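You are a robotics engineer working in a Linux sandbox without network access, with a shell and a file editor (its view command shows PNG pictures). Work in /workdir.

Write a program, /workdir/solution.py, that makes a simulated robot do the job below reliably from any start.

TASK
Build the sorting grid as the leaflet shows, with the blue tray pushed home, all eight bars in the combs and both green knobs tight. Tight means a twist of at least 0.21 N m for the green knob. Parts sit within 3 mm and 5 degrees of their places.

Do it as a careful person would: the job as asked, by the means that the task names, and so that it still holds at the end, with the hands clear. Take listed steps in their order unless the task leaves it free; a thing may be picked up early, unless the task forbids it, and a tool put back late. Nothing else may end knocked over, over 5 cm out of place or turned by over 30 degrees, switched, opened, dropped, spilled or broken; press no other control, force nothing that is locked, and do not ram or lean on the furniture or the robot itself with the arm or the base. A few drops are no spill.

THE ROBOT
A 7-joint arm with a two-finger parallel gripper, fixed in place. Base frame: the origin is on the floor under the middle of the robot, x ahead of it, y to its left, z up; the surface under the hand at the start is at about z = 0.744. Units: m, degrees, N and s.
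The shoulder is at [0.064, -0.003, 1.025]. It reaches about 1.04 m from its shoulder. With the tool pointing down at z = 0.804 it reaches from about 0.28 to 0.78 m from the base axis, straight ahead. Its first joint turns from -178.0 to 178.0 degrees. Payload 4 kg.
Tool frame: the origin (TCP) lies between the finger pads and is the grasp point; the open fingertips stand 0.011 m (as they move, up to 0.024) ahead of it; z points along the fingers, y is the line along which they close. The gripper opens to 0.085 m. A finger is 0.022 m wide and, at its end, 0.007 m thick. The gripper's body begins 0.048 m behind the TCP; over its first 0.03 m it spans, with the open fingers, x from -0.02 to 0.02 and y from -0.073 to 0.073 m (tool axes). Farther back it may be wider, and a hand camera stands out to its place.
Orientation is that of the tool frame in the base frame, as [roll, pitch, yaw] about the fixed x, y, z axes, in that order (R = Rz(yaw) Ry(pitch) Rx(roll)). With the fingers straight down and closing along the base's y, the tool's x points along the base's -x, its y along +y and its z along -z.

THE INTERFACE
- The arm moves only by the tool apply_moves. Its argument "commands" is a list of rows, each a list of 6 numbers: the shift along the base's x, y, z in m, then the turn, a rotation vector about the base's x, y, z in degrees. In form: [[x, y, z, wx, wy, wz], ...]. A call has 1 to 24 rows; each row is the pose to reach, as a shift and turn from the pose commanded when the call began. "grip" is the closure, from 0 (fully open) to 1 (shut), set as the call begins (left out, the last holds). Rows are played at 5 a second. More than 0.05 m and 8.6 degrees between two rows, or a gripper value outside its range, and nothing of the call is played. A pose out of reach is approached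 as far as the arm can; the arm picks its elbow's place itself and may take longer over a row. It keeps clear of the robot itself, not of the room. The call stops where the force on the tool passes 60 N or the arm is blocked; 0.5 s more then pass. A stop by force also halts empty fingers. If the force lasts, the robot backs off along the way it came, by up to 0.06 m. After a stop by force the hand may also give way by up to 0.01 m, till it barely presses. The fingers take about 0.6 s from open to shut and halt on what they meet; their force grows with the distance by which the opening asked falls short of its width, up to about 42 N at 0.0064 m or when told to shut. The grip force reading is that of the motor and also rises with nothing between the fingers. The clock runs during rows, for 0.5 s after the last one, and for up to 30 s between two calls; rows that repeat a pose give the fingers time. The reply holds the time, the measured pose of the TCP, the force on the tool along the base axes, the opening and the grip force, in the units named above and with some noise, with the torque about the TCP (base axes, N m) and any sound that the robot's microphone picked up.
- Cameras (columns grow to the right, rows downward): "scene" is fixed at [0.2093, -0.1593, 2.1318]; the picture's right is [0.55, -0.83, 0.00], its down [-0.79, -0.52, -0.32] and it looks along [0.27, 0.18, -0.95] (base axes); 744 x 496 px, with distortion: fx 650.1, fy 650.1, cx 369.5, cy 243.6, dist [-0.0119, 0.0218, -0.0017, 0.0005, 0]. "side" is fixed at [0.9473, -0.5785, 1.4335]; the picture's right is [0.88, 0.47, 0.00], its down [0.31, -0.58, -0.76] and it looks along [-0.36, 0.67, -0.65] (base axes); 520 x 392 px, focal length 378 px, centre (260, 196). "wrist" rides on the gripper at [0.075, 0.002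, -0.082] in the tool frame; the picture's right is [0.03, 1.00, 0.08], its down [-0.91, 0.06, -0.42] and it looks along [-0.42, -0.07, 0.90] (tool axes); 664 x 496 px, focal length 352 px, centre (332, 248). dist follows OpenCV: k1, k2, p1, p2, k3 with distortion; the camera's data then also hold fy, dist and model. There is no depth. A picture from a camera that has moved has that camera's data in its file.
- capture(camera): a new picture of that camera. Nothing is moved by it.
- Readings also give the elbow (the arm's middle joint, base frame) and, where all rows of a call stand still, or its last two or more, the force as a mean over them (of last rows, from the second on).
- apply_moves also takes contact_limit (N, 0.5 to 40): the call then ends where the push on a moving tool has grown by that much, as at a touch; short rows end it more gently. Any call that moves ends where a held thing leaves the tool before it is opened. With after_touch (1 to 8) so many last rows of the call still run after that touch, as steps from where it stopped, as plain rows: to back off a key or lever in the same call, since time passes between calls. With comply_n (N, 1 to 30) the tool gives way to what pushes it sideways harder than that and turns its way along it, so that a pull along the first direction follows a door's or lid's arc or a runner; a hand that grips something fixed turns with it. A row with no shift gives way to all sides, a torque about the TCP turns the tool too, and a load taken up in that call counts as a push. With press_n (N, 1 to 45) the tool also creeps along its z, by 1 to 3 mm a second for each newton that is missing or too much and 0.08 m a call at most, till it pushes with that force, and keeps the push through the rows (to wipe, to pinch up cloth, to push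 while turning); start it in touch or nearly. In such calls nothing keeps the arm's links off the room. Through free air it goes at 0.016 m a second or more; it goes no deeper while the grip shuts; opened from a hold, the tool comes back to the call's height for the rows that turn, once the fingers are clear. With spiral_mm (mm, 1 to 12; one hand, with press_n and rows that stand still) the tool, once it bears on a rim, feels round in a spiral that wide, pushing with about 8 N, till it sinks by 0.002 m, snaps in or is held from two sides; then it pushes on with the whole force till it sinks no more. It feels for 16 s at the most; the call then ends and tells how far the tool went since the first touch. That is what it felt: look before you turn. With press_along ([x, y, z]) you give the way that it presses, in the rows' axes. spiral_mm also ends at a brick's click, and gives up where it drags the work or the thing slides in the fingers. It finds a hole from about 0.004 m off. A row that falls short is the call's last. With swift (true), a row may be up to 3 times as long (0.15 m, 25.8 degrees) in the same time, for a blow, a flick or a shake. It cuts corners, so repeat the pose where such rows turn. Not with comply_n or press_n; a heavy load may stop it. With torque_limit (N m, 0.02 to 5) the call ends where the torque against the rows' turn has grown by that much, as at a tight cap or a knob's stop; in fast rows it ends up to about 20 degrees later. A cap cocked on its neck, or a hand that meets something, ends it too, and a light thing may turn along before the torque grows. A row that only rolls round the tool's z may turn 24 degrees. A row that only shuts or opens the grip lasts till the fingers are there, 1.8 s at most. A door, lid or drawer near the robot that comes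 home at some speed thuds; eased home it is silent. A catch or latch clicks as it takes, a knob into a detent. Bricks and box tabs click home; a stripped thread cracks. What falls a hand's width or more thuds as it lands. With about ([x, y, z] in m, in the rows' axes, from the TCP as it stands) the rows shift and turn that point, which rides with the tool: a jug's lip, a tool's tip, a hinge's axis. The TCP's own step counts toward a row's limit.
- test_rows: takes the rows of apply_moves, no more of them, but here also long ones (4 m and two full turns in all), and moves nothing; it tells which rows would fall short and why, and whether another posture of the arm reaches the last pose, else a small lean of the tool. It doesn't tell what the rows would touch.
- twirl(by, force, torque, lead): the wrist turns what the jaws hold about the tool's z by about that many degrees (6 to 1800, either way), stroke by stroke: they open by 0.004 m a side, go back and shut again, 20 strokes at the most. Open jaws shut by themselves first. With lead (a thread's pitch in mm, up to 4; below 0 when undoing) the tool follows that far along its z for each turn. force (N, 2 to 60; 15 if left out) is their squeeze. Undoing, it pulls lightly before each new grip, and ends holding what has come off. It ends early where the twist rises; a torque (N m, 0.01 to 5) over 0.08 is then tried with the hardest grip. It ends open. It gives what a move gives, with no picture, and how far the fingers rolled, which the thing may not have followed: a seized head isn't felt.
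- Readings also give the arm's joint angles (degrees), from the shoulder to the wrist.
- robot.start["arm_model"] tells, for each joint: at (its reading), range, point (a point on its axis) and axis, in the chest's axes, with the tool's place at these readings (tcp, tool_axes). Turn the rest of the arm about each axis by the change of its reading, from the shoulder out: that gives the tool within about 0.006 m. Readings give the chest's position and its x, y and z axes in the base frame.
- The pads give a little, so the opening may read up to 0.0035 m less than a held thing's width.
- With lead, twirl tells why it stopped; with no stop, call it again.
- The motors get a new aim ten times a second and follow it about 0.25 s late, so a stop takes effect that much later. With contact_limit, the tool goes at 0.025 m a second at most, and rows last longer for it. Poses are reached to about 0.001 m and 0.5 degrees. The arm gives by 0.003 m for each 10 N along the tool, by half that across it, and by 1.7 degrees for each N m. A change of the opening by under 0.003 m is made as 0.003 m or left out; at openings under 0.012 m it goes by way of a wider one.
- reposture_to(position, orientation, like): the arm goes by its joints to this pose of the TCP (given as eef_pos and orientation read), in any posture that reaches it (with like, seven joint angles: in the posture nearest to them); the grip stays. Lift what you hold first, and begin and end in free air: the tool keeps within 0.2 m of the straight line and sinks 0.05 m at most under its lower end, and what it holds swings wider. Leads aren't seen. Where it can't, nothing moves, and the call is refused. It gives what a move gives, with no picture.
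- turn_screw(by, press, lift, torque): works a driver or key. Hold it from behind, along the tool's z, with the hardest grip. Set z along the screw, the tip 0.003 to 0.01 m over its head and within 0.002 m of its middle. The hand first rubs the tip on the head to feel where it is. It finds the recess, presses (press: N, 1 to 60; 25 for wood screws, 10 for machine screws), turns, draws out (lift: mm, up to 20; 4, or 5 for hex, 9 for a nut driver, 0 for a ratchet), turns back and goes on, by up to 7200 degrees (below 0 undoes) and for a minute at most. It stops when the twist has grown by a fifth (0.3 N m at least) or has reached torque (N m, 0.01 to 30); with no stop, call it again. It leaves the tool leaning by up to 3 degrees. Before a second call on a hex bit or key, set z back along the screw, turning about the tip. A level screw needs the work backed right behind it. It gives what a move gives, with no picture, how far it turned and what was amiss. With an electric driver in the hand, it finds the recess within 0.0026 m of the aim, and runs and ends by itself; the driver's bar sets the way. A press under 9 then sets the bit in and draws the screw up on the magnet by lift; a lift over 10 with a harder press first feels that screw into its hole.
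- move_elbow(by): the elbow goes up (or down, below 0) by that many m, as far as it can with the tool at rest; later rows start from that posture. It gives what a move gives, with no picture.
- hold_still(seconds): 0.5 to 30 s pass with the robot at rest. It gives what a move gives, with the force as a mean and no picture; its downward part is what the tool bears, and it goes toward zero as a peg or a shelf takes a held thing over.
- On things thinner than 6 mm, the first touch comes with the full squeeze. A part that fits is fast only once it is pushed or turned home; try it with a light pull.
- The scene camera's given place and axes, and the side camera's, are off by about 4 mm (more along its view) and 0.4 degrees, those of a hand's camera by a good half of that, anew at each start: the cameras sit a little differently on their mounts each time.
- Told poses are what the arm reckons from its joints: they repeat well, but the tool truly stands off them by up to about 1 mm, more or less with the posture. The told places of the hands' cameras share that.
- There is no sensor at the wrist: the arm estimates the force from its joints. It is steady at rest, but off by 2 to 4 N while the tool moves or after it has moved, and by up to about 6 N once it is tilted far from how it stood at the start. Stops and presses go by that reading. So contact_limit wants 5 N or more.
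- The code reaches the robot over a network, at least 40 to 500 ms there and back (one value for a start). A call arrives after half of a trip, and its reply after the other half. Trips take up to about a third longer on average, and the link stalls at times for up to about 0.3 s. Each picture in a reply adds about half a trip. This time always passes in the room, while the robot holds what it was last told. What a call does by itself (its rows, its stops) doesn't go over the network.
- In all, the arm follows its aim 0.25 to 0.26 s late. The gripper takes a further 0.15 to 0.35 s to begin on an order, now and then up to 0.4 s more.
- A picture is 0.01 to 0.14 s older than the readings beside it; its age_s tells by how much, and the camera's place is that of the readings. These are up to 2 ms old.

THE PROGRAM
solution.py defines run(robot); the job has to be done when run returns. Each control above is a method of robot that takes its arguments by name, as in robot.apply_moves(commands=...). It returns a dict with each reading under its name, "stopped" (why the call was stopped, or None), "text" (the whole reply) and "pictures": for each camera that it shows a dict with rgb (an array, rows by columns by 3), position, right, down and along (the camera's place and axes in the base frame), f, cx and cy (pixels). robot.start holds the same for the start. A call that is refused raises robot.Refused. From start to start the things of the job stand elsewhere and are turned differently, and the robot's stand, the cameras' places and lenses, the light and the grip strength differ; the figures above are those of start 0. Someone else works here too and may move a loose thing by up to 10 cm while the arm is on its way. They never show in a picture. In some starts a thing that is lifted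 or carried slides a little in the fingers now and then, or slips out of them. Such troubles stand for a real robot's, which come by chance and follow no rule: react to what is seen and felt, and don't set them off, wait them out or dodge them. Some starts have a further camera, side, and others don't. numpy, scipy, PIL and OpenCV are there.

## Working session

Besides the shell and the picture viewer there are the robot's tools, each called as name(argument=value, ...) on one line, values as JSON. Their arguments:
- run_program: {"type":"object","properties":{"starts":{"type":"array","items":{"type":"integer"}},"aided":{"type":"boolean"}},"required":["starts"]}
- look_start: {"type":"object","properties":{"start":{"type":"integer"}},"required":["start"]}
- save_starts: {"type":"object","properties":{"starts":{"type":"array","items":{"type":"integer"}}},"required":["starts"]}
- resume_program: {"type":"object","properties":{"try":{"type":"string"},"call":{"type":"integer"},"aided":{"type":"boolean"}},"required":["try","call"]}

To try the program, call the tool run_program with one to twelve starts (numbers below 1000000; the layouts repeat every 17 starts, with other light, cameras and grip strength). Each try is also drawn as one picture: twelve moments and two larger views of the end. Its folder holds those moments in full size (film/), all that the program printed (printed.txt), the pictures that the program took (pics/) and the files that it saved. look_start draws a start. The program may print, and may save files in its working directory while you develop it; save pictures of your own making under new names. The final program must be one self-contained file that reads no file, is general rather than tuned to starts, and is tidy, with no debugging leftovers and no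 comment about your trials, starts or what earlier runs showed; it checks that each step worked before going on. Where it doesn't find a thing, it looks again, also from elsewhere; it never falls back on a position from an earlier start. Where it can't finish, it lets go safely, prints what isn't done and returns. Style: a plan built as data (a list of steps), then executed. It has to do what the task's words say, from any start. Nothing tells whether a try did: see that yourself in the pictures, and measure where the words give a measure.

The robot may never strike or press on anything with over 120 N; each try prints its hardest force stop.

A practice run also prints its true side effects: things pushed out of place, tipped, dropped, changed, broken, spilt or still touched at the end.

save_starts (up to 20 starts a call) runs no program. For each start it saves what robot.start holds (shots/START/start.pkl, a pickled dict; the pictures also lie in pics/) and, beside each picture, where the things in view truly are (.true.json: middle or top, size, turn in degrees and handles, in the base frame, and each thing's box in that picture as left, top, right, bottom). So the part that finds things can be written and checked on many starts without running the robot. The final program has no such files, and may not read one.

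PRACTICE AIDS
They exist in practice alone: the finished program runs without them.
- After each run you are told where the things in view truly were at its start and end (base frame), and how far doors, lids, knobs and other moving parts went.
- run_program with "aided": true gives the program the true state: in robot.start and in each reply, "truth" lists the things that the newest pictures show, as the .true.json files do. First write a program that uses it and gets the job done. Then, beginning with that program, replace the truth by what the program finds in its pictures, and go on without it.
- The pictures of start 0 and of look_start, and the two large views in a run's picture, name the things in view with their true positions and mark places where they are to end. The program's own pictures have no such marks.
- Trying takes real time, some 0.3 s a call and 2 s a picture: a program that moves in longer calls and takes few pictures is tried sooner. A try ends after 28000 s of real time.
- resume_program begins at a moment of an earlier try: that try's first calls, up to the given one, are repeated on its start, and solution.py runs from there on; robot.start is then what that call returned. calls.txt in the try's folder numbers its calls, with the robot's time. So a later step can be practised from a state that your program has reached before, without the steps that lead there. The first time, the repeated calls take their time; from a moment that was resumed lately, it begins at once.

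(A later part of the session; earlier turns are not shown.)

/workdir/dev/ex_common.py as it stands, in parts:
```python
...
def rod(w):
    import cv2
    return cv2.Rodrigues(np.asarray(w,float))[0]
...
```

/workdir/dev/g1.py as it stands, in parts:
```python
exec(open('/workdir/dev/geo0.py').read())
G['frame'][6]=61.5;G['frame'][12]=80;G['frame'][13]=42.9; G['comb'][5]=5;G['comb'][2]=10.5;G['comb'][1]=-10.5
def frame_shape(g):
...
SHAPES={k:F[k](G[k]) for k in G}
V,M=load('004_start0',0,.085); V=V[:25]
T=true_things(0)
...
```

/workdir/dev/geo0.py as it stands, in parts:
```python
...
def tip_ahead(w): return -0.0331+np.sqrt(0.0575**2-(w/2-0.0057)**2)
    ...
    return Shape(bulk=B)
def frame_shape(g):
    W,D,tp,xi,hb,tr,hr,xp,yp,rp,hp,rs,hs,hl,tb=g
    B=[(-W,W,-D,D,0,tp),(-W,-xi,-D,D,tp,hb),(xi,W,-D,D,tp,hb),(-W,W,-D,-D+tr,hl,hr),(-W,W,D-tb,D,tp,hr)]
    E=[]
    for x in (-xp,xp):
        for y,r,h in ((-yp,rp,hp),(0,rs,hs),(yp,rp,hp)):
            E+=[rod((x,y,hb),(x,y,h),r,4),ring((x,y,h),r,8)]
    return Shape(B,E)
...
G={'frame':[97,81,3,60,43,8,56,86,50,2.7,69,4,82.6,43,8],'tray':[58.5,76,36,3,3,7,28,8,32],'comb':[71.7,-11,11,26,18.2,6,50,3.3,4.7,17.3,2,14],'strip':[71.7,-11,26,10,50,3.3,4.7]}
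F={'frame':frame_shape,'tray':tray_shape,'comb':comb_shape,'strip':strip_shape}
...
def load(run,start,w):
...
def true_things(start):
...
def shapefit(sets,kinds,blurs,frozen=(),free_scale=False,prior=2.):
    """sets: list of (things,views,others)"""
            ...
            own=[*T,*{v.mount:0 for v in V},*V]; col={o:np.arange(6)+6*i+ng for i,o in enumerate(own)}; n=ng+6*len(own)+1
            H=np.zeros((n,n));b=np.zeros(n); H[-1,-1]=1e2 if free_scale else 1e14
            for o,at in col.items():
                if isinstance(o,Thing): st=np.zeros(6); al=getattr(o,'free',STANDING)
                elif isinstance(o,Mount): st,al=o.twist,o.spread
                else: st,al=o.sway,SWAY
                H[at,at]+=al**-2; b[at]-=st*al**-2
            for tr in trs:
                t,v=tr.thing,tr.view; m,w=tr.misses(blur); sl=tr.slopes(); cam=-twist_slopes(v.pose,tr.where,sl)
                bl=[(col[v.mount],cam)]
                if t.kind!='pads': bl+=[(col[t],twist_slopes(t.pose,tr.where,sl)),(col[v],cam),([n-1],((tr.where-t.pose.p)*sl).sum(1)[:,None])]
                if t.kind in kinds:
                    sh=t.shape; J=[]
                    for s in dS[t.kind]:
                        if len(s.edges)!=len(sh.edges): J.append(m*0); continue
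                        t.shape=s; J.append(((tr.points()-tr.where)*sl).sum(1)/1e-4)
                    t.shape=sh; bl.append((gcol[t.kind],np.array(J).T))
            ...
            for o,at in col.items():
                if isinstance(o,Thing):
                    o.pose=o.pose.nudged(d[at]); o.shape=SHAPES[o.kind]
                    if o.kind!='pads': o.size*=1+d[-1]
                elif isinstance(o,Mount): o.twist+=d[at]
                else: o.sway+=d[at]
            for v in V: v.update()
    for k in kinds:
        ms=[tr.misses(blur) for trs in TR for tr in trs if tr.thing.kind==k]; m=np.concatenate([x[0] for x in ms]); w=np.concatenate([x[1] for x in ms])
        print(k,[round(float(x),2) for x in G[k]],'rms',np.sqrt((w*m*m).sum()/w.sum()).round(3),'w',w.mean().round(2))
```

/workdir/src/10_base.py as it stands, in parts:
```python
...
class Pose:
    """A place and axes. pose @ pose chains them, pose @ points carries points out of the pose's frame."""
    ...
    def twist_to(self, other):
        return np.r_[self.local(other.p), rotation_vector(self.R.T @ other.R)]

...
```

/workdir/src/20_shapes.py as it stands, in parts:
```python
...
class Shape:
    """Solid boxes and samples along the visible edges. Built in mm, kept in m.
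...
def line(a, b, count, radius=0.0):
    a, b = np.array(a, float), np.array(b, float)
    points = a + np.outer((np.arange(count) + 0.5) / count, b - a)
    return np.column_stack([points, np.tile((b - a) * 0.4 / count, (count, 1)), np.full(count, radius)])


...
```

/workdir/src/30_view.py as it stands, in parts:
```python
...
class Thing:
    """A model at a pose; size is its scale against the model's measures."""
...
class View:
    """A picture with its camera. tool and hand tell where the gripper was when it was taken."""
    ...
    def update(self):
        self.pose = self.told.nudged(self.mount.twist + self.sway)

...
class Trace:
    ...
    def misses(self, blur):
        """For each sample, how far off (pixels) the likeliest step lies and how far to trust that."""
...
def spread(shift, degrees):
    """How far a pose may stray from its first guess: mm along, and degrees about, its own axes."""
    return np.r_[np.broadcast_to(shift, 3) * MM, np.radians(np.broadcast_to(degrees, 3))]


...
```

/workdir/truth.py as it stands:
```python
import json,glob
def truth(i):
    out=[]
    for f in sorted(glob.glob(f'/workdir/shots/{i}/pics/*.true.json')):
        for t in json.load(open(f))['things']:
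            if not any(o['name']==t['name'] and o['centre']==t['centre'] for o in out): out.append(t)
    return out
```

View /workdir/v/a.png

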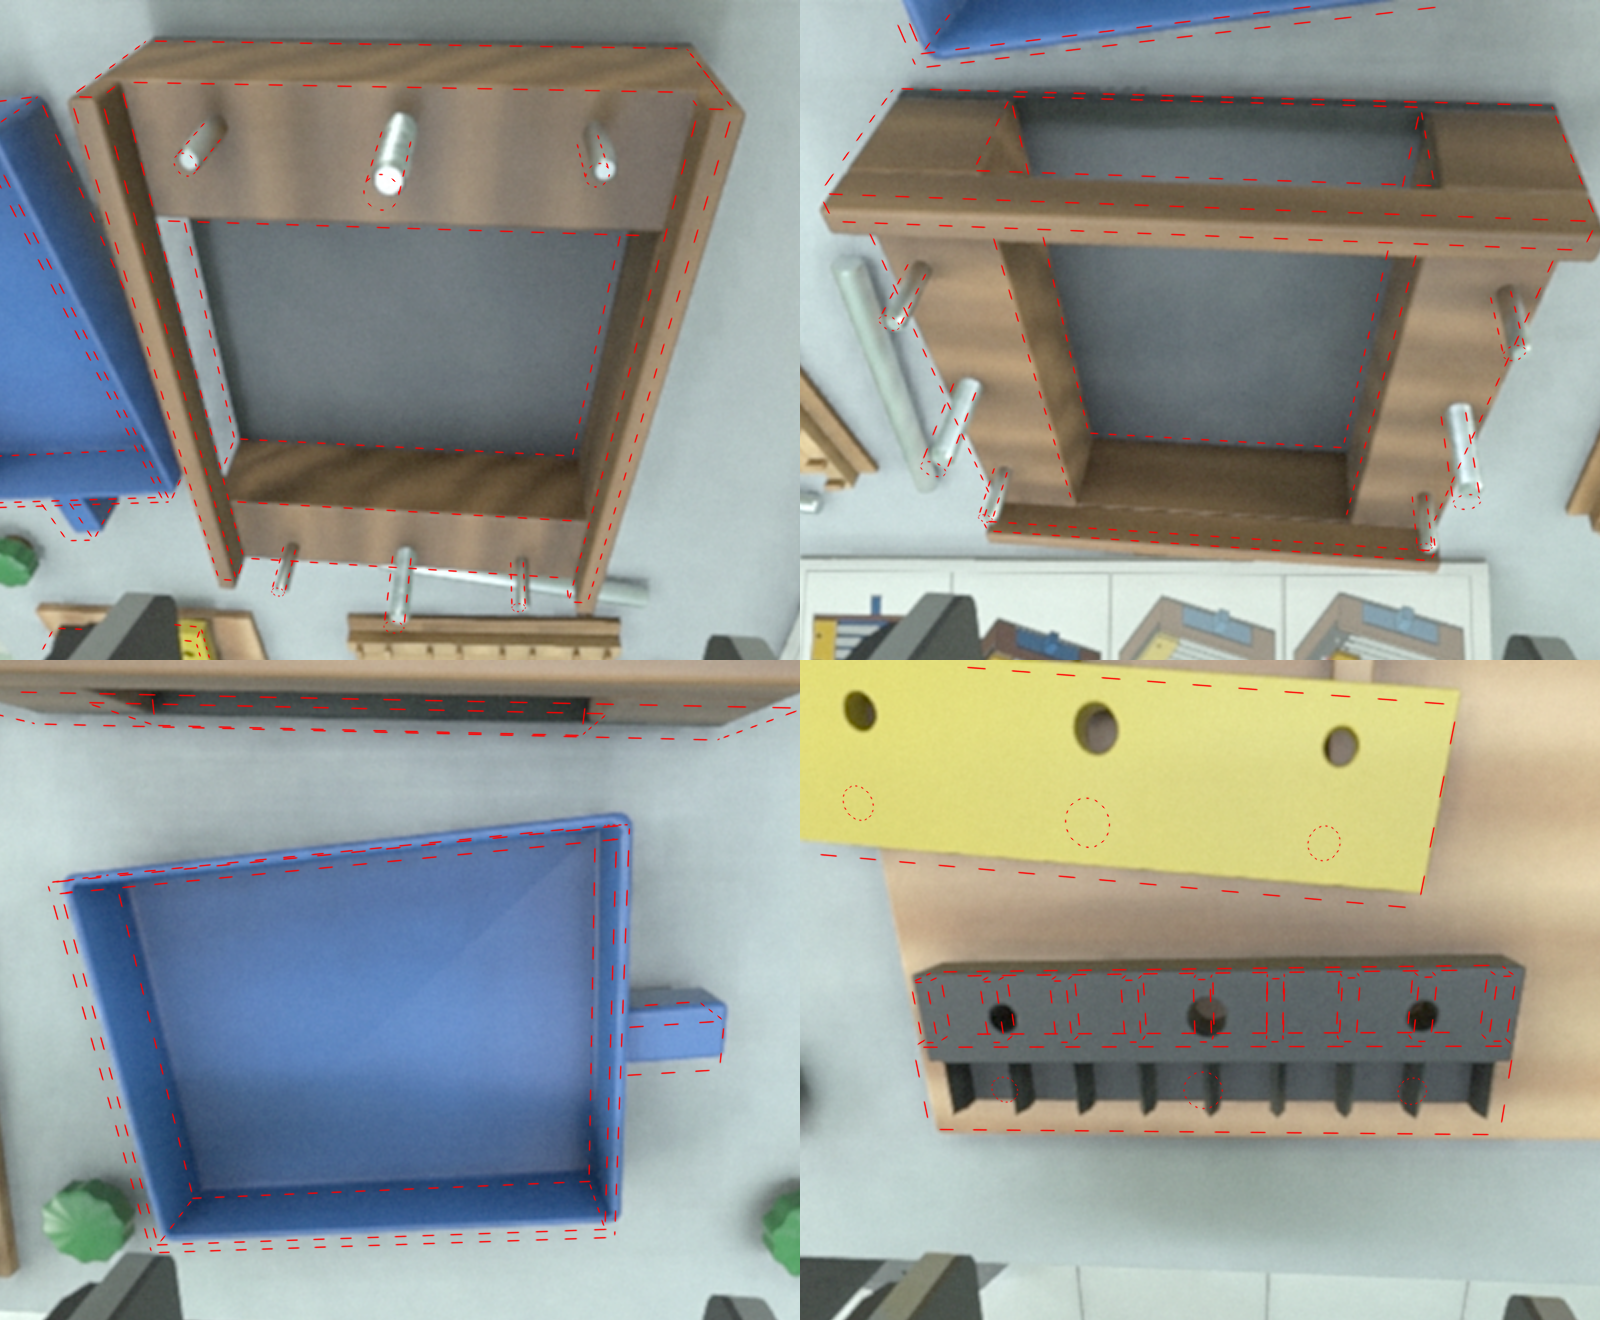

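```bash
cd /workdir; python3 - <<'E'
s=open('dev/geo0.py').read()
s=s.replace("m,w=tr.misses(blur); sl","m,w=tr.last=tr.misses(blur); sl").replace("ms=[tr.misses(blur) for","ms=[tr.last for")
g=open('dev/g1.py').read()
a=g.index("def frame_shape"); b=g.index("V,M=load")
s+="G['frame']=[96.53, 80.75, 4, 60.26, 44, 7.08, 62, 85.92, 50.02, 2.28, 70, 3.13, 80, 42.9, 7.54]; G['comb'][5]=5;G['comb'][2]=10.5;G['comb'][1]=-10.5\n"+g[a:b]
s+='''
def survey(i):
    run='005_start%d'%(i or 17) if i<9 else '006_start%d'%i
    return load(run,i or 17,.009)
'''
open('dev/geo0.py','w').write(s)
open('dev/g1.py','w').write("exec(open('/workdir/dev/geo0.py').read())\n"+g[b:]+'''
sets=[]
for i in range(17):
    V,M=survey(i); V=[v for v in V if v.cam=='wrist']; T=true_things(i)
    for t in T: t.free=LOOSE if t.kind=='comb' else STANDING
    fit(T,V,T,calibrate=True,blurs=(2.5,1.5,1,.8))
    print(i,np.array([t.match for t in T]).round(2),'ds',round((T[0].size-true_things(i)[0].size)*194,2),'dp',(T[0].pose.p-true_things(i)[0].pose.p)*1e3,(T[1].pose.p-T[0].pose.p)[2].round(4),T[0].pose.z[:2]*57,(M['wrist'].twist*[1e3,1e3,1e3,57,57,57]).round(1))
    sets.append((T,V,T))
shapefit(sets,list(G),[1,1,.8,.8,.8,.8],prior=.5,free_scale=True)
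''')
E
time python3 dev/g1.py
```

```text
frame [96.53, 80.75, 6.33, 60.26, 45.63, 7.08, 63.36, 85.92, 50.02, 2.28, 71.02, 3.13, 80.73, 42.9, 7.54] rms 0.376 w 0.64
tray [58.05, 74.82, 34.37, 0.03, 0.27, 7.47, 27.73, 7.19, 30.08] rms 0.413 w 0.56
comb [71.39, -10.88, 11.0, 25.89, 17.38, 5.15, 50.05, 3.48, 4.49, 17.01, 1.91, 14.0] rms 0.314 w 0.71
strip [71.45, -10.92, 26.0, 9.57, 50.06, 3.4, 4.44] rms 0.28 w 0.77
[-0.976  3.454 -1.722  0.035 -0.164 -0.006]
[0.144 0.159 0.185 0.029 0.031 0.027]
frame [-0.082  0.381  2.569] -51.96704488134649
tray [ 0.986 -0.94   1.549] 45.4391526180642
comb [-0.199  0.053  1.068] -56.54216640935726
strip [-0.377 -0.247  0.389] 101.12758958826112
comb [0.117 0.076 1.192] 130.96867657203543
strip [0.358 0.168 0.521] 125.23895441724092
0 [0.8  0.76 0.83 0.85 0.85 0.9 ] ds 0.04 dp [-0.26   0.946  0.372] -0.0022 [-0.022 -0.003] [ 0.9  2.   1.3  0.3  0.  -0.2]
1 [0.82 0.76 0.83 0.93 0.89 0.92] ds -0.09 dp [-0.358 -0.153  2.072] -0.0014 [0.006 0.07 ] [-0.5  3.3 -3.5 -0.1 -0.1  0.3]
2 [0.82 0.87 0.86 0.9  0.92 0.94] ds 0.13 dp [0.389 0.291 2.566] -0.0013 [-0.085  0.065] [-1.   2.5 -0.7  0.   0.2  0.1]
3 [0.77 0.74 0.73 0.84 0.78 0.83] ds -0.21 dp [1.157 0.165 1.891] -0.0008 [-0.1    0.041] [ 1.8  0.7  0.2  0.  -0.3  0.3]
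4 [0.72 0.76 0.78 0.84 0.77 0.81] ds -0.16 dp [0.179 0.275 2.321] -0.0026 [-0.093  0.03 ] [-2.   0.  -2.4  0.1 -0.  -0.2]
5 [0.78 0.83 0.63 0.85 0.83 0.89] ds 0.41 dp [-0.509  0.625  1.593] -0.0006 [0.044 0.047] [-0.8  2.6 -1.9  0.   0.3 -0.2]
6 [0.87 0.84 0.92 0.89 0.88 0.92] ds -0.47 dp [-0.823  0.333  2.166] -0.0013 [ 0.077 -0.094] [ 2.4  3.  -1.1 -0.  -0.3  0. ]
7 [0.8  0.77 0.86 0.89 0.86 0.89] ds 0.47 dp [-0.625  0.606  0.797] -0.0007 [-0.069 -0.054] [-1.3  1.2 -1.2 -0.3  0.2 -0.1]
8 [0.75 0.79 0.75 0.86 0.79 0.86] ds 0.36 dp [-0.277  0.07   1.866] -0.0016 [0.011 0.019] [ 0.1  0.4 -2.7  0.  -0.2 -0.1]
9 [0.79 0.82 0.77 0.82 0.83 0.83] ds -0.13 dp [ 1.082 -0.296  2.955] -0.0008 [-0.19 -0.08] [-1.5  2.5 -3.9 -0.  -0.  -0.1]
10 [0.66 0.77 0.67 0.74 0.83 0.85] ds -0.42 dp [ 0.018 -0.28  11.127] -0.0003 [-0.038 -0.042] [ 0.   5.5 -7.9 -0.1  0.  -0.1]
11 [0.8  0.79 0.83 0.88 0.77 0.84] ds 0.47 dp [0.243 0.973 1.857] -0.0013 [-0.022 -0.096] [-1.2  0.7 -1.4 -0.1  0.3 -0.1]
12 [0.82 0.78 0.88 0.93 0.88 0.9 ] ds 0.23 dp [-0.116  0.582  1.545] -0.0015 [-0.041  0.044] [ 0.9  2.3  3.1 -0.2 -0.1 -0. ]
13 [0.74 0.8  0.92 0.89 0.87 0.84] ds 0.49 dp [-1.363 -0.477  1.055] -0.001 [0.077 0.074] [-1.5  0.5  3.3 -0.2 -0.1 -0.1]
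14 [0.78 0.74 0.79 0.85 0.78 0.86] ds 0.27 dp [ 0.456 -1.008  2.497] -0.0023 [-0.171  0.042] [-1.6  3.3 -4.3  0.2 -0.2  0. ]
15 [0.76 0.79 0.89 0.9  0.88 0.9 ] ds 0.26 dp [-0.615 -0.455  2.006] -0.0019 [0.002 0.058] [ 0.2  1.1 -0.3 -0.1 -0.  -0.1]
16 [0.76 0.76 0.72 0.81 0.79 0.87] ds 0.19 dp [-0.937  0.588  0.996] -0.0014 [ 0.079 -0.007] [ 0.3  1.4  2.5 -0.2  0.  -0.1]
frame [96.74, 80.84, 5.55, 60.46, 45.1, 7.21, 62.98, 86.06, 50.05, 2.25, 70.76, 3.11, 80.41, 42.9, 7.41] rms 0.31 w 0.71
tray [58.1, 74.64, 34.56, -0.16, 0.44, 7.38, 28.44, 7.8, 30.62] rms 0.406 w 0.59
comb [71.41, -10.81, 11.02, 26.11, 17.2, 4.67, 50.05, 3.27, 4.39, 17.03, 1.59, 14.0] rms 0.253 w 0.76
strip [71.57, -10.98, 25.96, 9.47, 50.06, 3.25, 4.35] rms 0.228 w 0.8
real	0m28.155s
user	0m27.635s
sys	0m0.726s
```

View /workdir/v/a.png

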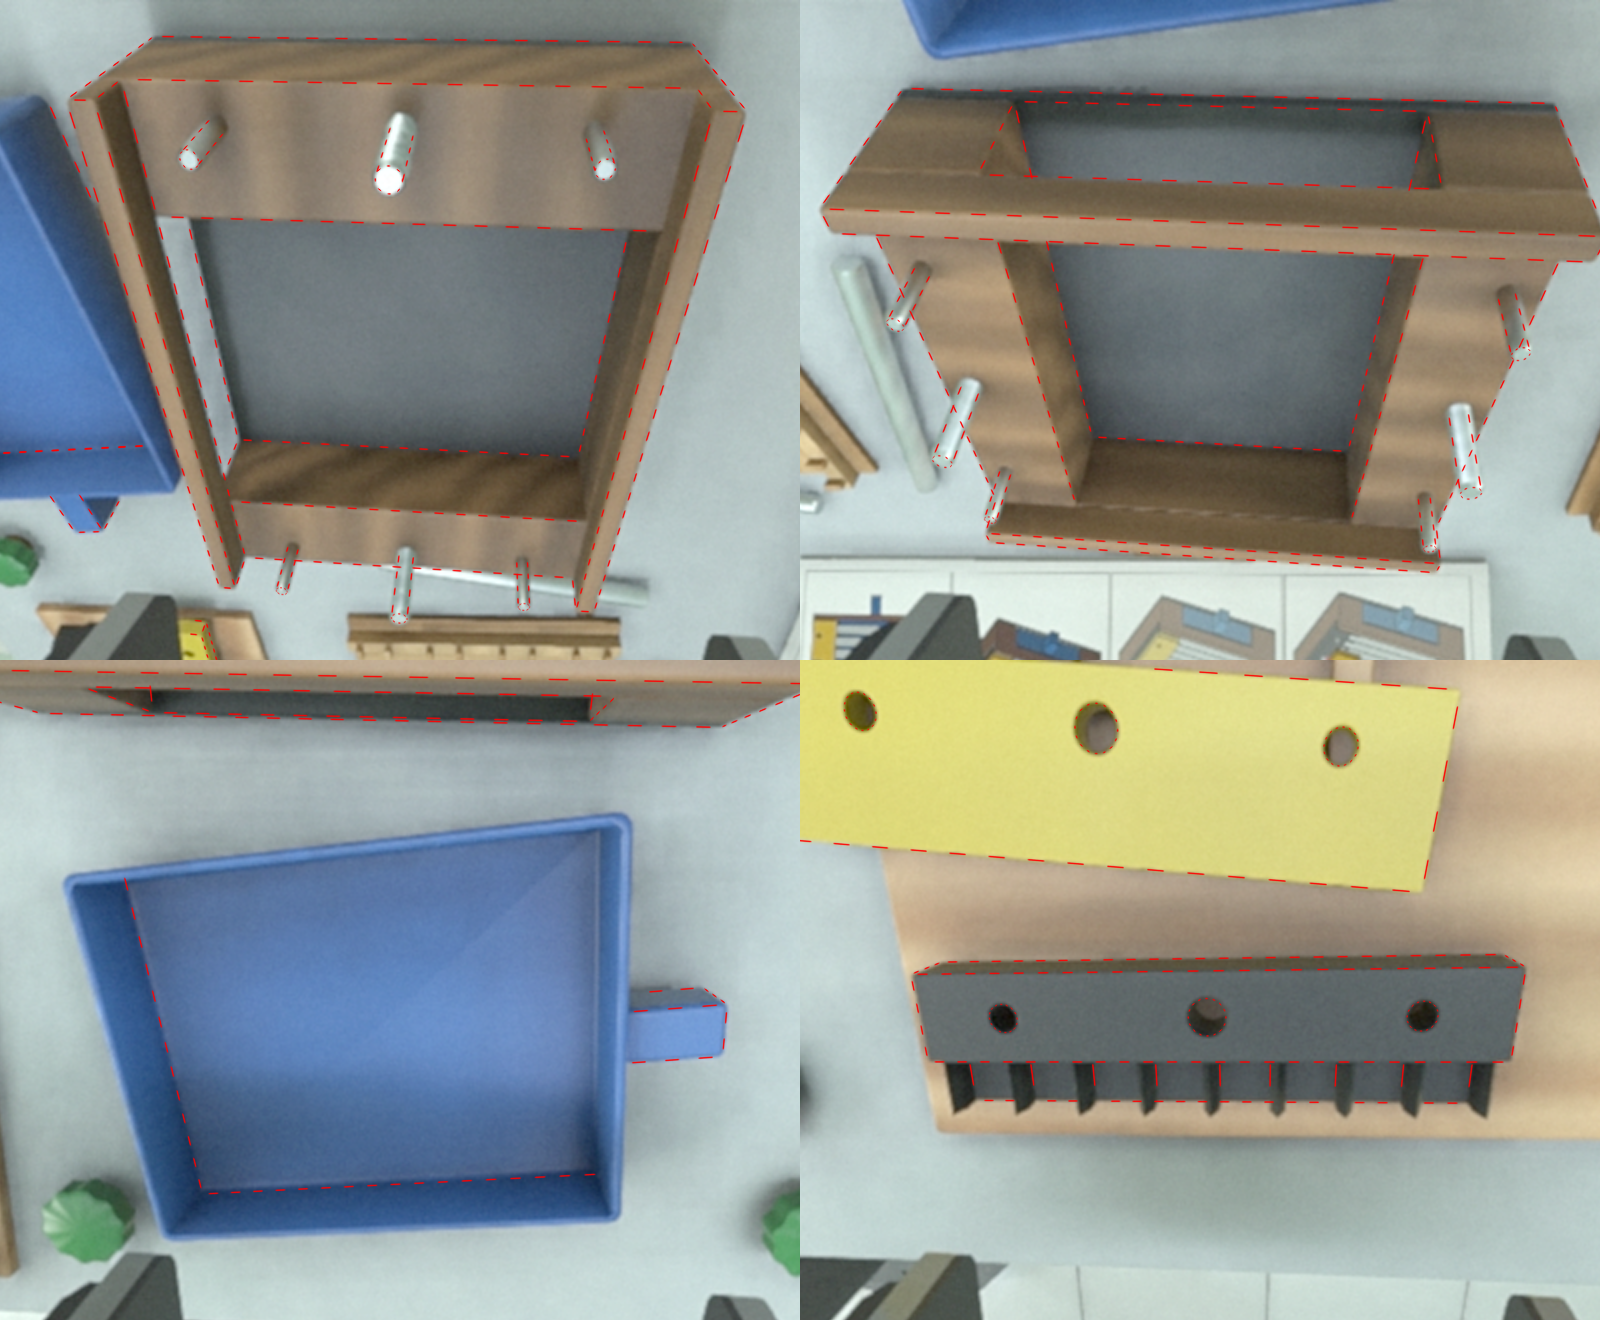

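```bash
cd /workdir; cat >> dev/geo0.py <<'E'
def tray_shape(g):
    W,D,H,r,f,t,hw,hl,h0,h1,zb=g
    C=np.array([(-1,-1),(1,-1),(1,1),(-1,1),(-1,-1)]); E=[]
    for a,b in zip(C,C[1:]):
        a,b=a*.96+b*.04,a*.04+b*.96
        E+=[rod((*a*(W-r,D-r),H-r),(*b*(W-r,D-r),H-r),r,12),line((*a*(W-t,D-t),f),(*b*(W-t,D-t),f),8),rod((*a*(W-r,D-r),zb),(*b*(W-r,D-r),zb),r,10)]
    for c in C[:4]: E+=[rod((*c*(W-2,D-2),4),(*c*(W-2,D-2),H-3),2,3)]
    k=r+.3;m=r-.3
    return Shape([(-hw,hw,-D-hl,-D+1,h0,h1)],E,[(-W+k,W-k,-D+k,D-k,.5,1.),(-W+m,-W+k,-D+m,D-m,1,H-r),(W-k,W-m,-D+m,D-m,1,H-r),(-W+m,W-m,-D+m,-D+k,1,H-r),(-W+m,W-m,D-k,D-m,1,H-r)])
def pads_shape(g,w=.0851):
    x0,x1,t,dz,dy,L,sh=g; tip=tip_ahead(w)/MM+dz; h=w/2/MM+dy
    E=[]
    for s in (-1,1):
        E+=[line((x0,s*h+sh,tip),(x1,s*h+sh,tip),8),line((x1,s*h+sh,tip),(x1,s*(h+t)+sh,tip),4),line((x0,s*h+sh,tip),(x0,s*h+sh,tip-L),8),line((x1,s*h+sh,tip),(x1,s*h+sh,tip-L),8),line((x1,s*(h+t)+sh,tip),(x1,s*(h+t)+sh,tip-L),8),line((x1,s*h+sh,tip-L),(x1,s*(h+t)+sh,tip-L),3)]
    return Shape((),E,[(0,.1,0,.1,0,.1)])
G.update(frame=[96.74, 80.84, 5.55, 60.46, 45.1, 7.21, 62.98, 86.06, 50.05, 2.25, 70.76, 3.11, 80.41, 42.9, 7.41],tray=[58.5,75,36,1.25,2.5,2.5,7.4,29,7.8,31,1.25],comb=[71.41, -10.81, 11.02, 26.11, 17.2, 4.67, 50.05, 3.27, 4.39, 17.03, 1.59, 14.0],strip=[71.57, -10.98, 25.96, 9.47, 50.06, 3.25, 4.35],pads=[-11,11,7,0,0,37.5,0])
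F.update(tray=tray_shape,pads=pads_shape)
SHAPES={k:F[k](G[k]) for k in G}
def start_view(i,M):
    s0=pickle.load(open(f'/workdir/shots/{i}/start.pkl','rb'))
    tool=Pose(s0['eef_pos'],Rotation.from_euler('xyz',s0['orientation'],degrees=True).as_matrix())
    v=View(s0['pictures']['wrist'],M['wrist'],tool,s0['grip_width']); p=Thing('pads',tool); p.only=v; return v,p
E
cat > dev/g2.py <<'E'
exec(open('/workdir/dev/geo0.py').read())
sets=[]
for i in range(17):
    V,M=survey(i); V=[v for v in V if v.cam=='wrist']; T=true_things(i)
    for t in T: t.free=LOOSE if t.kind=='comb' else STANDING
    fit(T,V,T,calibrate=True,blurs=(2.5,1.5,1,.8))
    m0=M['wrist'].twist.copy()
    v,p=start_view(i or 17,M)
    q=Thing('pads',p.pose); fit([q],[v],freedom=spread(20,.01),blurs=(12,8,4,2,1))
    print(i,(T[0].pose.p-true_things(i)[0].pose.p)*1e3,'pads',p.pose.twist_to(q.pose)[:3]*1e3,round(q.match,2),np.std([v.sway*[1e3,1e3,1e3,57,57,57] for v in V],0))
    sets.append((T+[p],V+[v],T))
shapefit(sets,['tray'],[8,6,4,3,2,1.5],frozen=[('tray',k) for k in range(11)],free_scale=True)
shapefit(sets,list(G),[1.5,1,1,.8,.8,.8,.8,.8,.8,.8],prior=.5,frozen=[('tray',3),('tray',5),('frame',7)],free_scale=True)
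for i,(T,V,O) in enumerate(sets):
    U=true_things(i); print(i,(T[0].pose.p-U[0].pose.p)*1e3,np.array([(t.pose.p-u.pose.p)[2]*1e3 for t,u in zip(T,U)]).round(1),(V[0].mount.twist*[1e3,1e3,1e3,57,57,57]).round(1))
E
time python3 dev/g2.py
```

```text
0 [-0.331  0.849  0.513] pads [-0.091 -0.241  0.988] 0.6 [0.108 0.09  0.165 0.021 0.019 0.02 ]
1 [-0.411 -0.26   2.702] pads [ 0.297 -0.158  0.947] 0.56 [0.041 0.082 0.126 0.012 0.011 0.012]
2 [0.268 0.28  3.371] pads [-0.061 -0.214 -0.475] 0.63 [0.073 0.07  0.113 0.013 0.012 0.009]
3 [1.126 0.159 2.063] pads [-0.345 -0.112  0.042] 0.48 [0.063 0.094 0.196 0.011 0.012 0.016]
4 [0.214 0.3   2.799] pads [ 0.017 -0.062 -0.068] 0.48 [0.102 0.079 0.154 0.016 0.016 0.024]
5 [-0.598  0.638  2.207] pads [ 0.231  0.237 -0.255] 0.54 [0.082 0.077 0.065 0.012 0.013 0.015]
6 [-0.88   0.408  2.86 ] pads [-0.19  -0.029  0.05 ] 0.65 [0.063 0.094 0.133 0.009 0.01  0.018]
7 [-0.654  0.534  1.353] pads [-0.282  0.511 -0.1  ] 0.59 [0.109 0.117 0.18  0.015 0.02  0.016]
8 [-0.253  0.022  2.92 ] pads [-0.077 -0.258 -0.611] 0.56 [0.083 0.102 0.15  0.014 0.017 0.017]
9 [ 1.043 -0.358  3.105] pads [-0.108  0.315 -0.091] 0.52 [0.109 0.064 0.14  0.017 0.02  0.022]
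10 [0.696 0.221 3.452] pads [ 0.569  0.208 -0.074] 0.56 [0.171 0.276 0.207 0.027 0.026 0.023]
11 [0.246 0.91  2.224] pads [-0.462  0.274 -2.712] 0.49 [0.091 0.068 0.127 0.015 0.013 0.014]
12 [-0.094  0.524  1.868] pads [-0.112 -0.229  0.71 ] 0.56 [0.096 0.077 0.101 0.014 0.012 0.024]
13 [-1.404 -0.642  2.327] pads [-0.108 -0.143 -0.119] 0.52 [0.157 0.126 0.186 0.016 0.037 0.021]
14 [ 0.272 -0.985  3.727] pads [ 0.372 -0.066 -0.987] 0.5 [0.06  0.075 0.074 0.017 0.011 0.012]
15 [-0.57  -0.39   2.619] pads [-0.006  0.355  0.251] 0.58 [0.092 0.07  0.118 0.01  0.012 0.014]
16 [-0.864  0.575  1.382] pads [-0.002 -0.007  0.917] 0.54 [0.14  0.064 0.132 0.009 0.016 0.018]
tray [58.5, 75.0, 36.0, 1.25, 2.5, 2.5, 7.4, 29.0, 7.8, 31.0, 1.25] rms 0.66 w 0.69
frame [96.73, 80.83, 5.62, 60.45, 45.11, 7.2, 63.01, 86.06, 50.05, 2.26, 70.75, 3.11, 80.41, 42.9, 7.41] rms 0.311 w 0.71
tray [58.31, 75.65, 36.3, 1.25, 2.24, 2.5, 7.35, 27.83, 8.01, 30.84, 1.16] rms 0.415 w 0.59
comb [71.4, -10.82, 11.01, 26.09, 17.16, 4.72, 50.04, 3.28, 4.4, 17.02, 1.63, 14.0] rms 0.252 w 0.76
strip [71.55, -10.98, 25.96, 9.45, 50.04, 3.24, 4.34] rms 0.231 w 0.8
pads [-9.51, 11.93, 6.55, -1.41, -0.52, 36.7, 0.06] rms 0.282 w 0.61
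0 [-0.451  0.757  2.038] [ 2.   0.3  0.8  0.2  0.5 -0.2] [ 1.3  2.5  0.3  0.3 -0.  -0.1]
1 [-0.611 -0.34   3.247] [3.2 1.3 1.5 0.8 1.4 0.7] [-0.6  3.7 -3.9 -0.1 -0.1  0.3]
2 [0.365 0.165 2.824] [ 2.8  0.4 -0.1  0.4 -0.3  0.1] [-0.6  2.2 -0.7 -0.   0.2  0.1]
3 [1.231 0.17  1.885] [ 1.9 -0.6  0.1 -0.9 -0.3 -0.5] [ 2.   0.4  0.5  0.  -0.3  0.3]
4 [0.209 0.437 2.464] [ 2.5 -0.8 -0.2 -0.1  0.2  0.1] [-2.   0.  -2.1  0.1 -0.  -0.2]
5 [-0.505  0.801  1.555] [ 1.6 -0.1 -0.4 -0.2 -0.3 -0.3] [-1.   2.5 -1.3  0.   0.3 -0.2]
6 [-0.749  0.291  2.597] [ 2.6  0.7  0.3  0.6 -0.   0.4] [ 2.6  2.7 -1.3 -0.  -0.3  0.1]
7 [-0.803  0.73   1.622] [ 1.6 -0.   0.  -0.4  0.4 -0.8] [-1.7  1.4 -1.6 -0.3  0.2 -0.1]
8 [-0.08   0.272  1.737] [ 1.7 -0.2 -0.5 -0.2  1.  -0.2] [ 0.3 -0.6 -2.6 -0.1 -0.2 -0. ]
9 [ 1.003 -0.505  3.003] [ 3.   0.6  3.2  0.7  0.5 -0.5] [-1.9  2.3 -3.2 -0.1  0.1 -0.1]
10 [0.322 0.038 3.12 ] [ 3.1  0.7  0.3 -0.   0.7  0.4] [-1.3  4.3  0.4 -0.1  0.1 -0.1]
11 [0.112 0.971 2.147] [ 2.1  0.3  0.1 -0.8  0.3 -0.7] [-1.5  0.7 -1.4 -0.1  0.3 -0.1]
12 [-0.116  0.469  2.597] [2.6 0.4 0.2 0.5 0.2 0.5] [ 1.   2.3  2.4 -0.2 -0.1  0. ]
13 [-1.258 -0.85   2.393] [ 2.4  1.3  1.4 -0.   0.4 -0.7] [-0.6  0.4  2.8 -0.2 -0.2 -0.1]
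14 [ 0.441 -1.046  2.601] [2.6 0.8 0.3 0.5 0.9 0.6] [-1.7  3.1 -4.   0.2 -0.2  0. ]
15 [-0.674 -0.333  2.818] [2.8 0.5 1.1 1.  0.9 1. ] [ 0.   1.2 -0.6 -0.  -0.  -0.1]
16 [-0.86   0.728  2.182] [2.2 1.6 1.7 0.8 1.  0.7] [-0.2  1.4  1.7 -0.2  0.  -0.1]
real	0m51.444s
user	0m51.298s
sys	0m0.713s
```

```bash
cd /workdir && ls -la . src dev runs && cat src/10_base.py src/20_shapes.py
```

```text
.:
total 52
drwxr-xr-x  9 agent agent 4096 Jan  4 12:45 .
drwxr-xr-x 22 root  root  4096 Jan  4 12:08 ..
drwxr-xr-x  2 agent agent 4096 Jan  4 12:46 dev
drwxr-xr-x  2 agent agent 4096 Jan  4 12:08 pics
drwxr-xr-x 22 agent agent 4096 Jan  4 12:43 runs
drwxr-xr-x 22 agent agent 4096 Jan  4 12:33 shots
-rw-r--r--  1 agent agent 6762 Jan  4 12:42 solution.py
drwxr-xr-x  2 agent agent 4096 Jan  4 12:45 src
drwxr-xr-x  3 agent agent 4096 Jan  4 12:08 start0
-rw-r--r--  1 agent agent  278 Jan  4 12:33 truth.py
drwxr-xr-x  2 agent agent 4096 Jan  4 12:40 v

dev:
total 36
drwxr-xr-x 2 agent agent 4096 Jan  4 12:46 .
drwxr-xr-x 9 agent agent 4096 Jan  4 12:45 ..
-rw-r--r-- 1 agent agent 5793 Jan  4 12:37 ex_common.py
-rw-r--r-- 1 agent agent 1029 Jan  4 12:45 g1.py
-rw-r--r-- 1 agent agent 1027 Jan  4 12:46 g2.py
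-rw-r--r-- 1 agent agent 9484 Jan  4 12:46 geo0.py

runs:
total 88
drwxr-xr-x 22 agent agent 4096 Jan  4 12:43 .
drwxr-xr-x  9 agent agent 4096 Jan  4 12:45 ..
drwxr-xr-x  3 agent agent 4096 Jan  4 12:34 002_start10
drwxr-xr-x  4 agent agent 4096 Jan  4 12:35 003_start0
drwxr-xr-x  4 agent agent 4096 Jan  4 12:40 004_start0
drwxr-xr-x  4 agent agent 4096 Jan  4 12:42 005_start1
drwxr-xr-x  4 agent agent 4096 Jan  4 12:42 005_start17
drwxr-xr-x  4 agent agent 4096 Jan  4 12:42 005_start2
drwxr-xr-x  4 agent agent 4096 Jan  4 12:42 005_start3
drwxr-xr-x  4 agent agent 4096 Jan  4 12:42 005_start4
drwxr-xr-x  4 agent agent 4096 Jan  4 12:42 005_start5
drwxr-xr-x  4 agent agent 4096 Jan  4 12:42 005_start6
drwxr-xr-x  4 agent agent 4096 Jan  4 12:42 005_start7
drwxr-xr-x  4 agent agent 4096 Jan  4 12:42 005_start8
drwxr-xr-x  4 agent agent 4096 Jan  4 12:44 006_start10
drwxr-xr-x  4 agent agent 4096 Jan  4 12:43 006_start11
drwxr-xr-x  4 agent agent 4096 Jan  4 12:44 006_start12
drwxr-xr-x  4 agent agent 4096 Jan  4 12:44 006_start13
drwxr-xr-x  4 agent agent 4096 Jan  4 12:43 006_start14
drwxr-xr-x  4 agent agent 4096 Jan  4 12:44 006_start15
drwxr-xr-x  4 agent agent 4096 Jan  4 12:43 006_start16
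drwxr-xr-x  4 agent agent 4096 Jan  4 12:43 006_start9

src:
total 28
drwxr-xr-x 2 agent agent  4096 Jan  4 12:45 .
drwxr-xr-x 9 agent agent  4096 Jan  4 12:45 ..
-rw-r--r-- 1 agent agent  2904 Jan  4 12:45 10_base.py
-rw-r--r-- 1 agent agent  2183 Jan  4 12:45 20_shapes.py
-rw-r--r-- 1 agent agent 11304 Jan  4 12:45 30_view.py
"""Builds the sorting grid: frame, tray, two combs, eight bars, two clamp strips, two knobs.

The parts are found by colour and outline and then measured by fitting models of their edges to
several pictures. Each part is measured again in the hand, and once more after it is put in place.
"""
import itertools

import cv2
import numpy as np
from scipy import ndimage
from scipy.spatial.transform import Rotation

MM = 0.001
X, Y, Z = np.eye(3)
TABLE_ABOUT = 0.74          # first guess only: the pictures tell the table's height
FULL_OPENING = 0.085


class Trouble(Exception):
    """A step did not work out."""


# ---------------------------------------------------------------------------- geometry

def norm(v):
    return np.linalg.norm(v, axis=-1)


def unit(v):
    v = np.asarray(v, float)
    return v / (norm(v)[..., None] + 1e-12)


def level(v):
    """The horizontal part of a vector."""
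    return np.asarray(v, float) * [1, 1, 0]


def heading(degrees):
    return np.array([np.cos(np.radians(degrees)), np.sin(np.radians(degrees)), 0.0])


def bearing(v):
    return np.degrees(np.arctan2(v[1], v[0]))


def wrap(degrees):
    return (degrees + 180) % 360 - 180


def angle_between(a, b):
    return np.degrees(np.arccos(np.clip(unit(a) @ unit(b), -1, 1)))


def rotation(vector):
    return cv2.Rodrigues(np.asarray(vector, float))[0]


def turn(axis, degrees):
    return rotation(unit(axis) * np.radians(degrees))


def rotation_vector(matrix):
    return Rotation.from_matrix(matrix).as_rotvec()


def axes(x, z):
    """Right-handed axes with this z, and x as near to the given one as can be."""
    z = unit(z)
    x = unit(x - z * (x @ z))
    return np.column_stack([x, np.cross(z, x), z])


class Pose:
    """A place and axes. pose @ pose chains them, pose @ points carries points out of the pose's frame."""

    def __init__(self, p=(0, 0, 0), R=np.eye(3)):
        self.p, self.R = np.array(p, float), np.array(R, float)
        self.x, self.y, self.z = self.R.T

    def __matmul__(self, other):
        if isinstance(other, Pose):
            return Pose(self.R @ other.p + self.p, self.R @ other.R)
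        return np.asarray(other, float) @ self.R.T + self.p

    def __add__(self, shift):
        return Pose(self.p + shift, self.R)

    def inverse(self):
        return Pose(-self.R.T @ self.p, self.R.T)

    def local(self, points):
        return (points - self.p) @ self.R

    def nudged(self, twist):
        """Shifted and turned in its own axes."""
        return self @ Pose(twist[:3], rotation(twist[3:]))

    def twist_to(self, other):
        return np.r_[self.local(other.p), rotation_vector(self.R.T @ other.R)]

    def gap(self, other):
        """Distance and angle (degrees) to another pose."""
        twist = self.twist_to(other)
        return norm(twist[:3]), np.degrees(norm(twist[3:]))


def upright(p, yaw):
    return Pose(p, turn(Z, yaw))


# ---------------------------------------------------------------------------- models of the things

class Shape:
    """Solid boxes and samples along the visible edges. Built in mm, kept in m.

    An edge sample is: point, half of its stretch (a vector), and a radius. With a radius, the edge
    is the outline of a cylinder about the point, which depends on where the camera is.
    """

    def __init__(self, boxes=(), edges=(), bulk=(), step=9.0):
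        boxes = np.array(boxes, float).reshape(-1, 3, 2)
        boxes.sort(axis=2)
        samples = [creases(box, boxes, step) for box in boxes] + list(edges)
        self.edges = np.vstack(samples or [np.zeros((0, 7))]) * MM
        self.boxes = np.sort(np.vstack([boxes, np.reshape(bulk, (-1, 3, 2))]), axis=2) * MM


def line(a, b, count, radius=0.0):
    a, b = np.array(a, float), np.array(b, float)
    points = a + np.outer((np.arange(count) + 0.5) / count, b - a)
    return np.column_stack([points, np.tile((b - a) * 0.4 / count, (count, 1)), np.full(count, radius)])


def ring(centre, radius, count=12):
    way = np.array([heading(a) for a in np.arange(count) * 360 / count])
    return np.column_stack([centre + radius * way, np.cross(Z, way) * radius * 1.5 / count, np.zeros(count)])


def rod(a, b, radius, count):
    return np.vstack([line(a, b, count, radius), line(a, b, count, -radius)])


def creases(box, boxes, step):
    """Samples on those edges of a box that are still edges of all the boxes together."""
    found = []
    for along in range(3):
        u, v = (along + 1) % 3, (along + 2) % 3
        around = np.array([np.eye(3)[u] * i + np.eye(3)[v] * j for i in (-0.1, 0.1) for j in (-0.1, 0.1)])
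        for i, j in itertools.product((0, 1), repeat=2):
            ends = np.zeros((2, 3))
            ends[:, along], ends[:, u], ends[:, v] = box[along], box[u, i], box[v, j]
            samples = line(*ends, max(1, round(np.ptp(box[along]) / step)))
            probes = samples[:, None, None, :3] + around[:, None]
            filled = ((probes > boxes[..., 0]) & (probes < boxes[..., 1])).all(3).any(2).sum(1)
            found.append(samples[filled % 2 == 1])
    return np.vstack(found)
```

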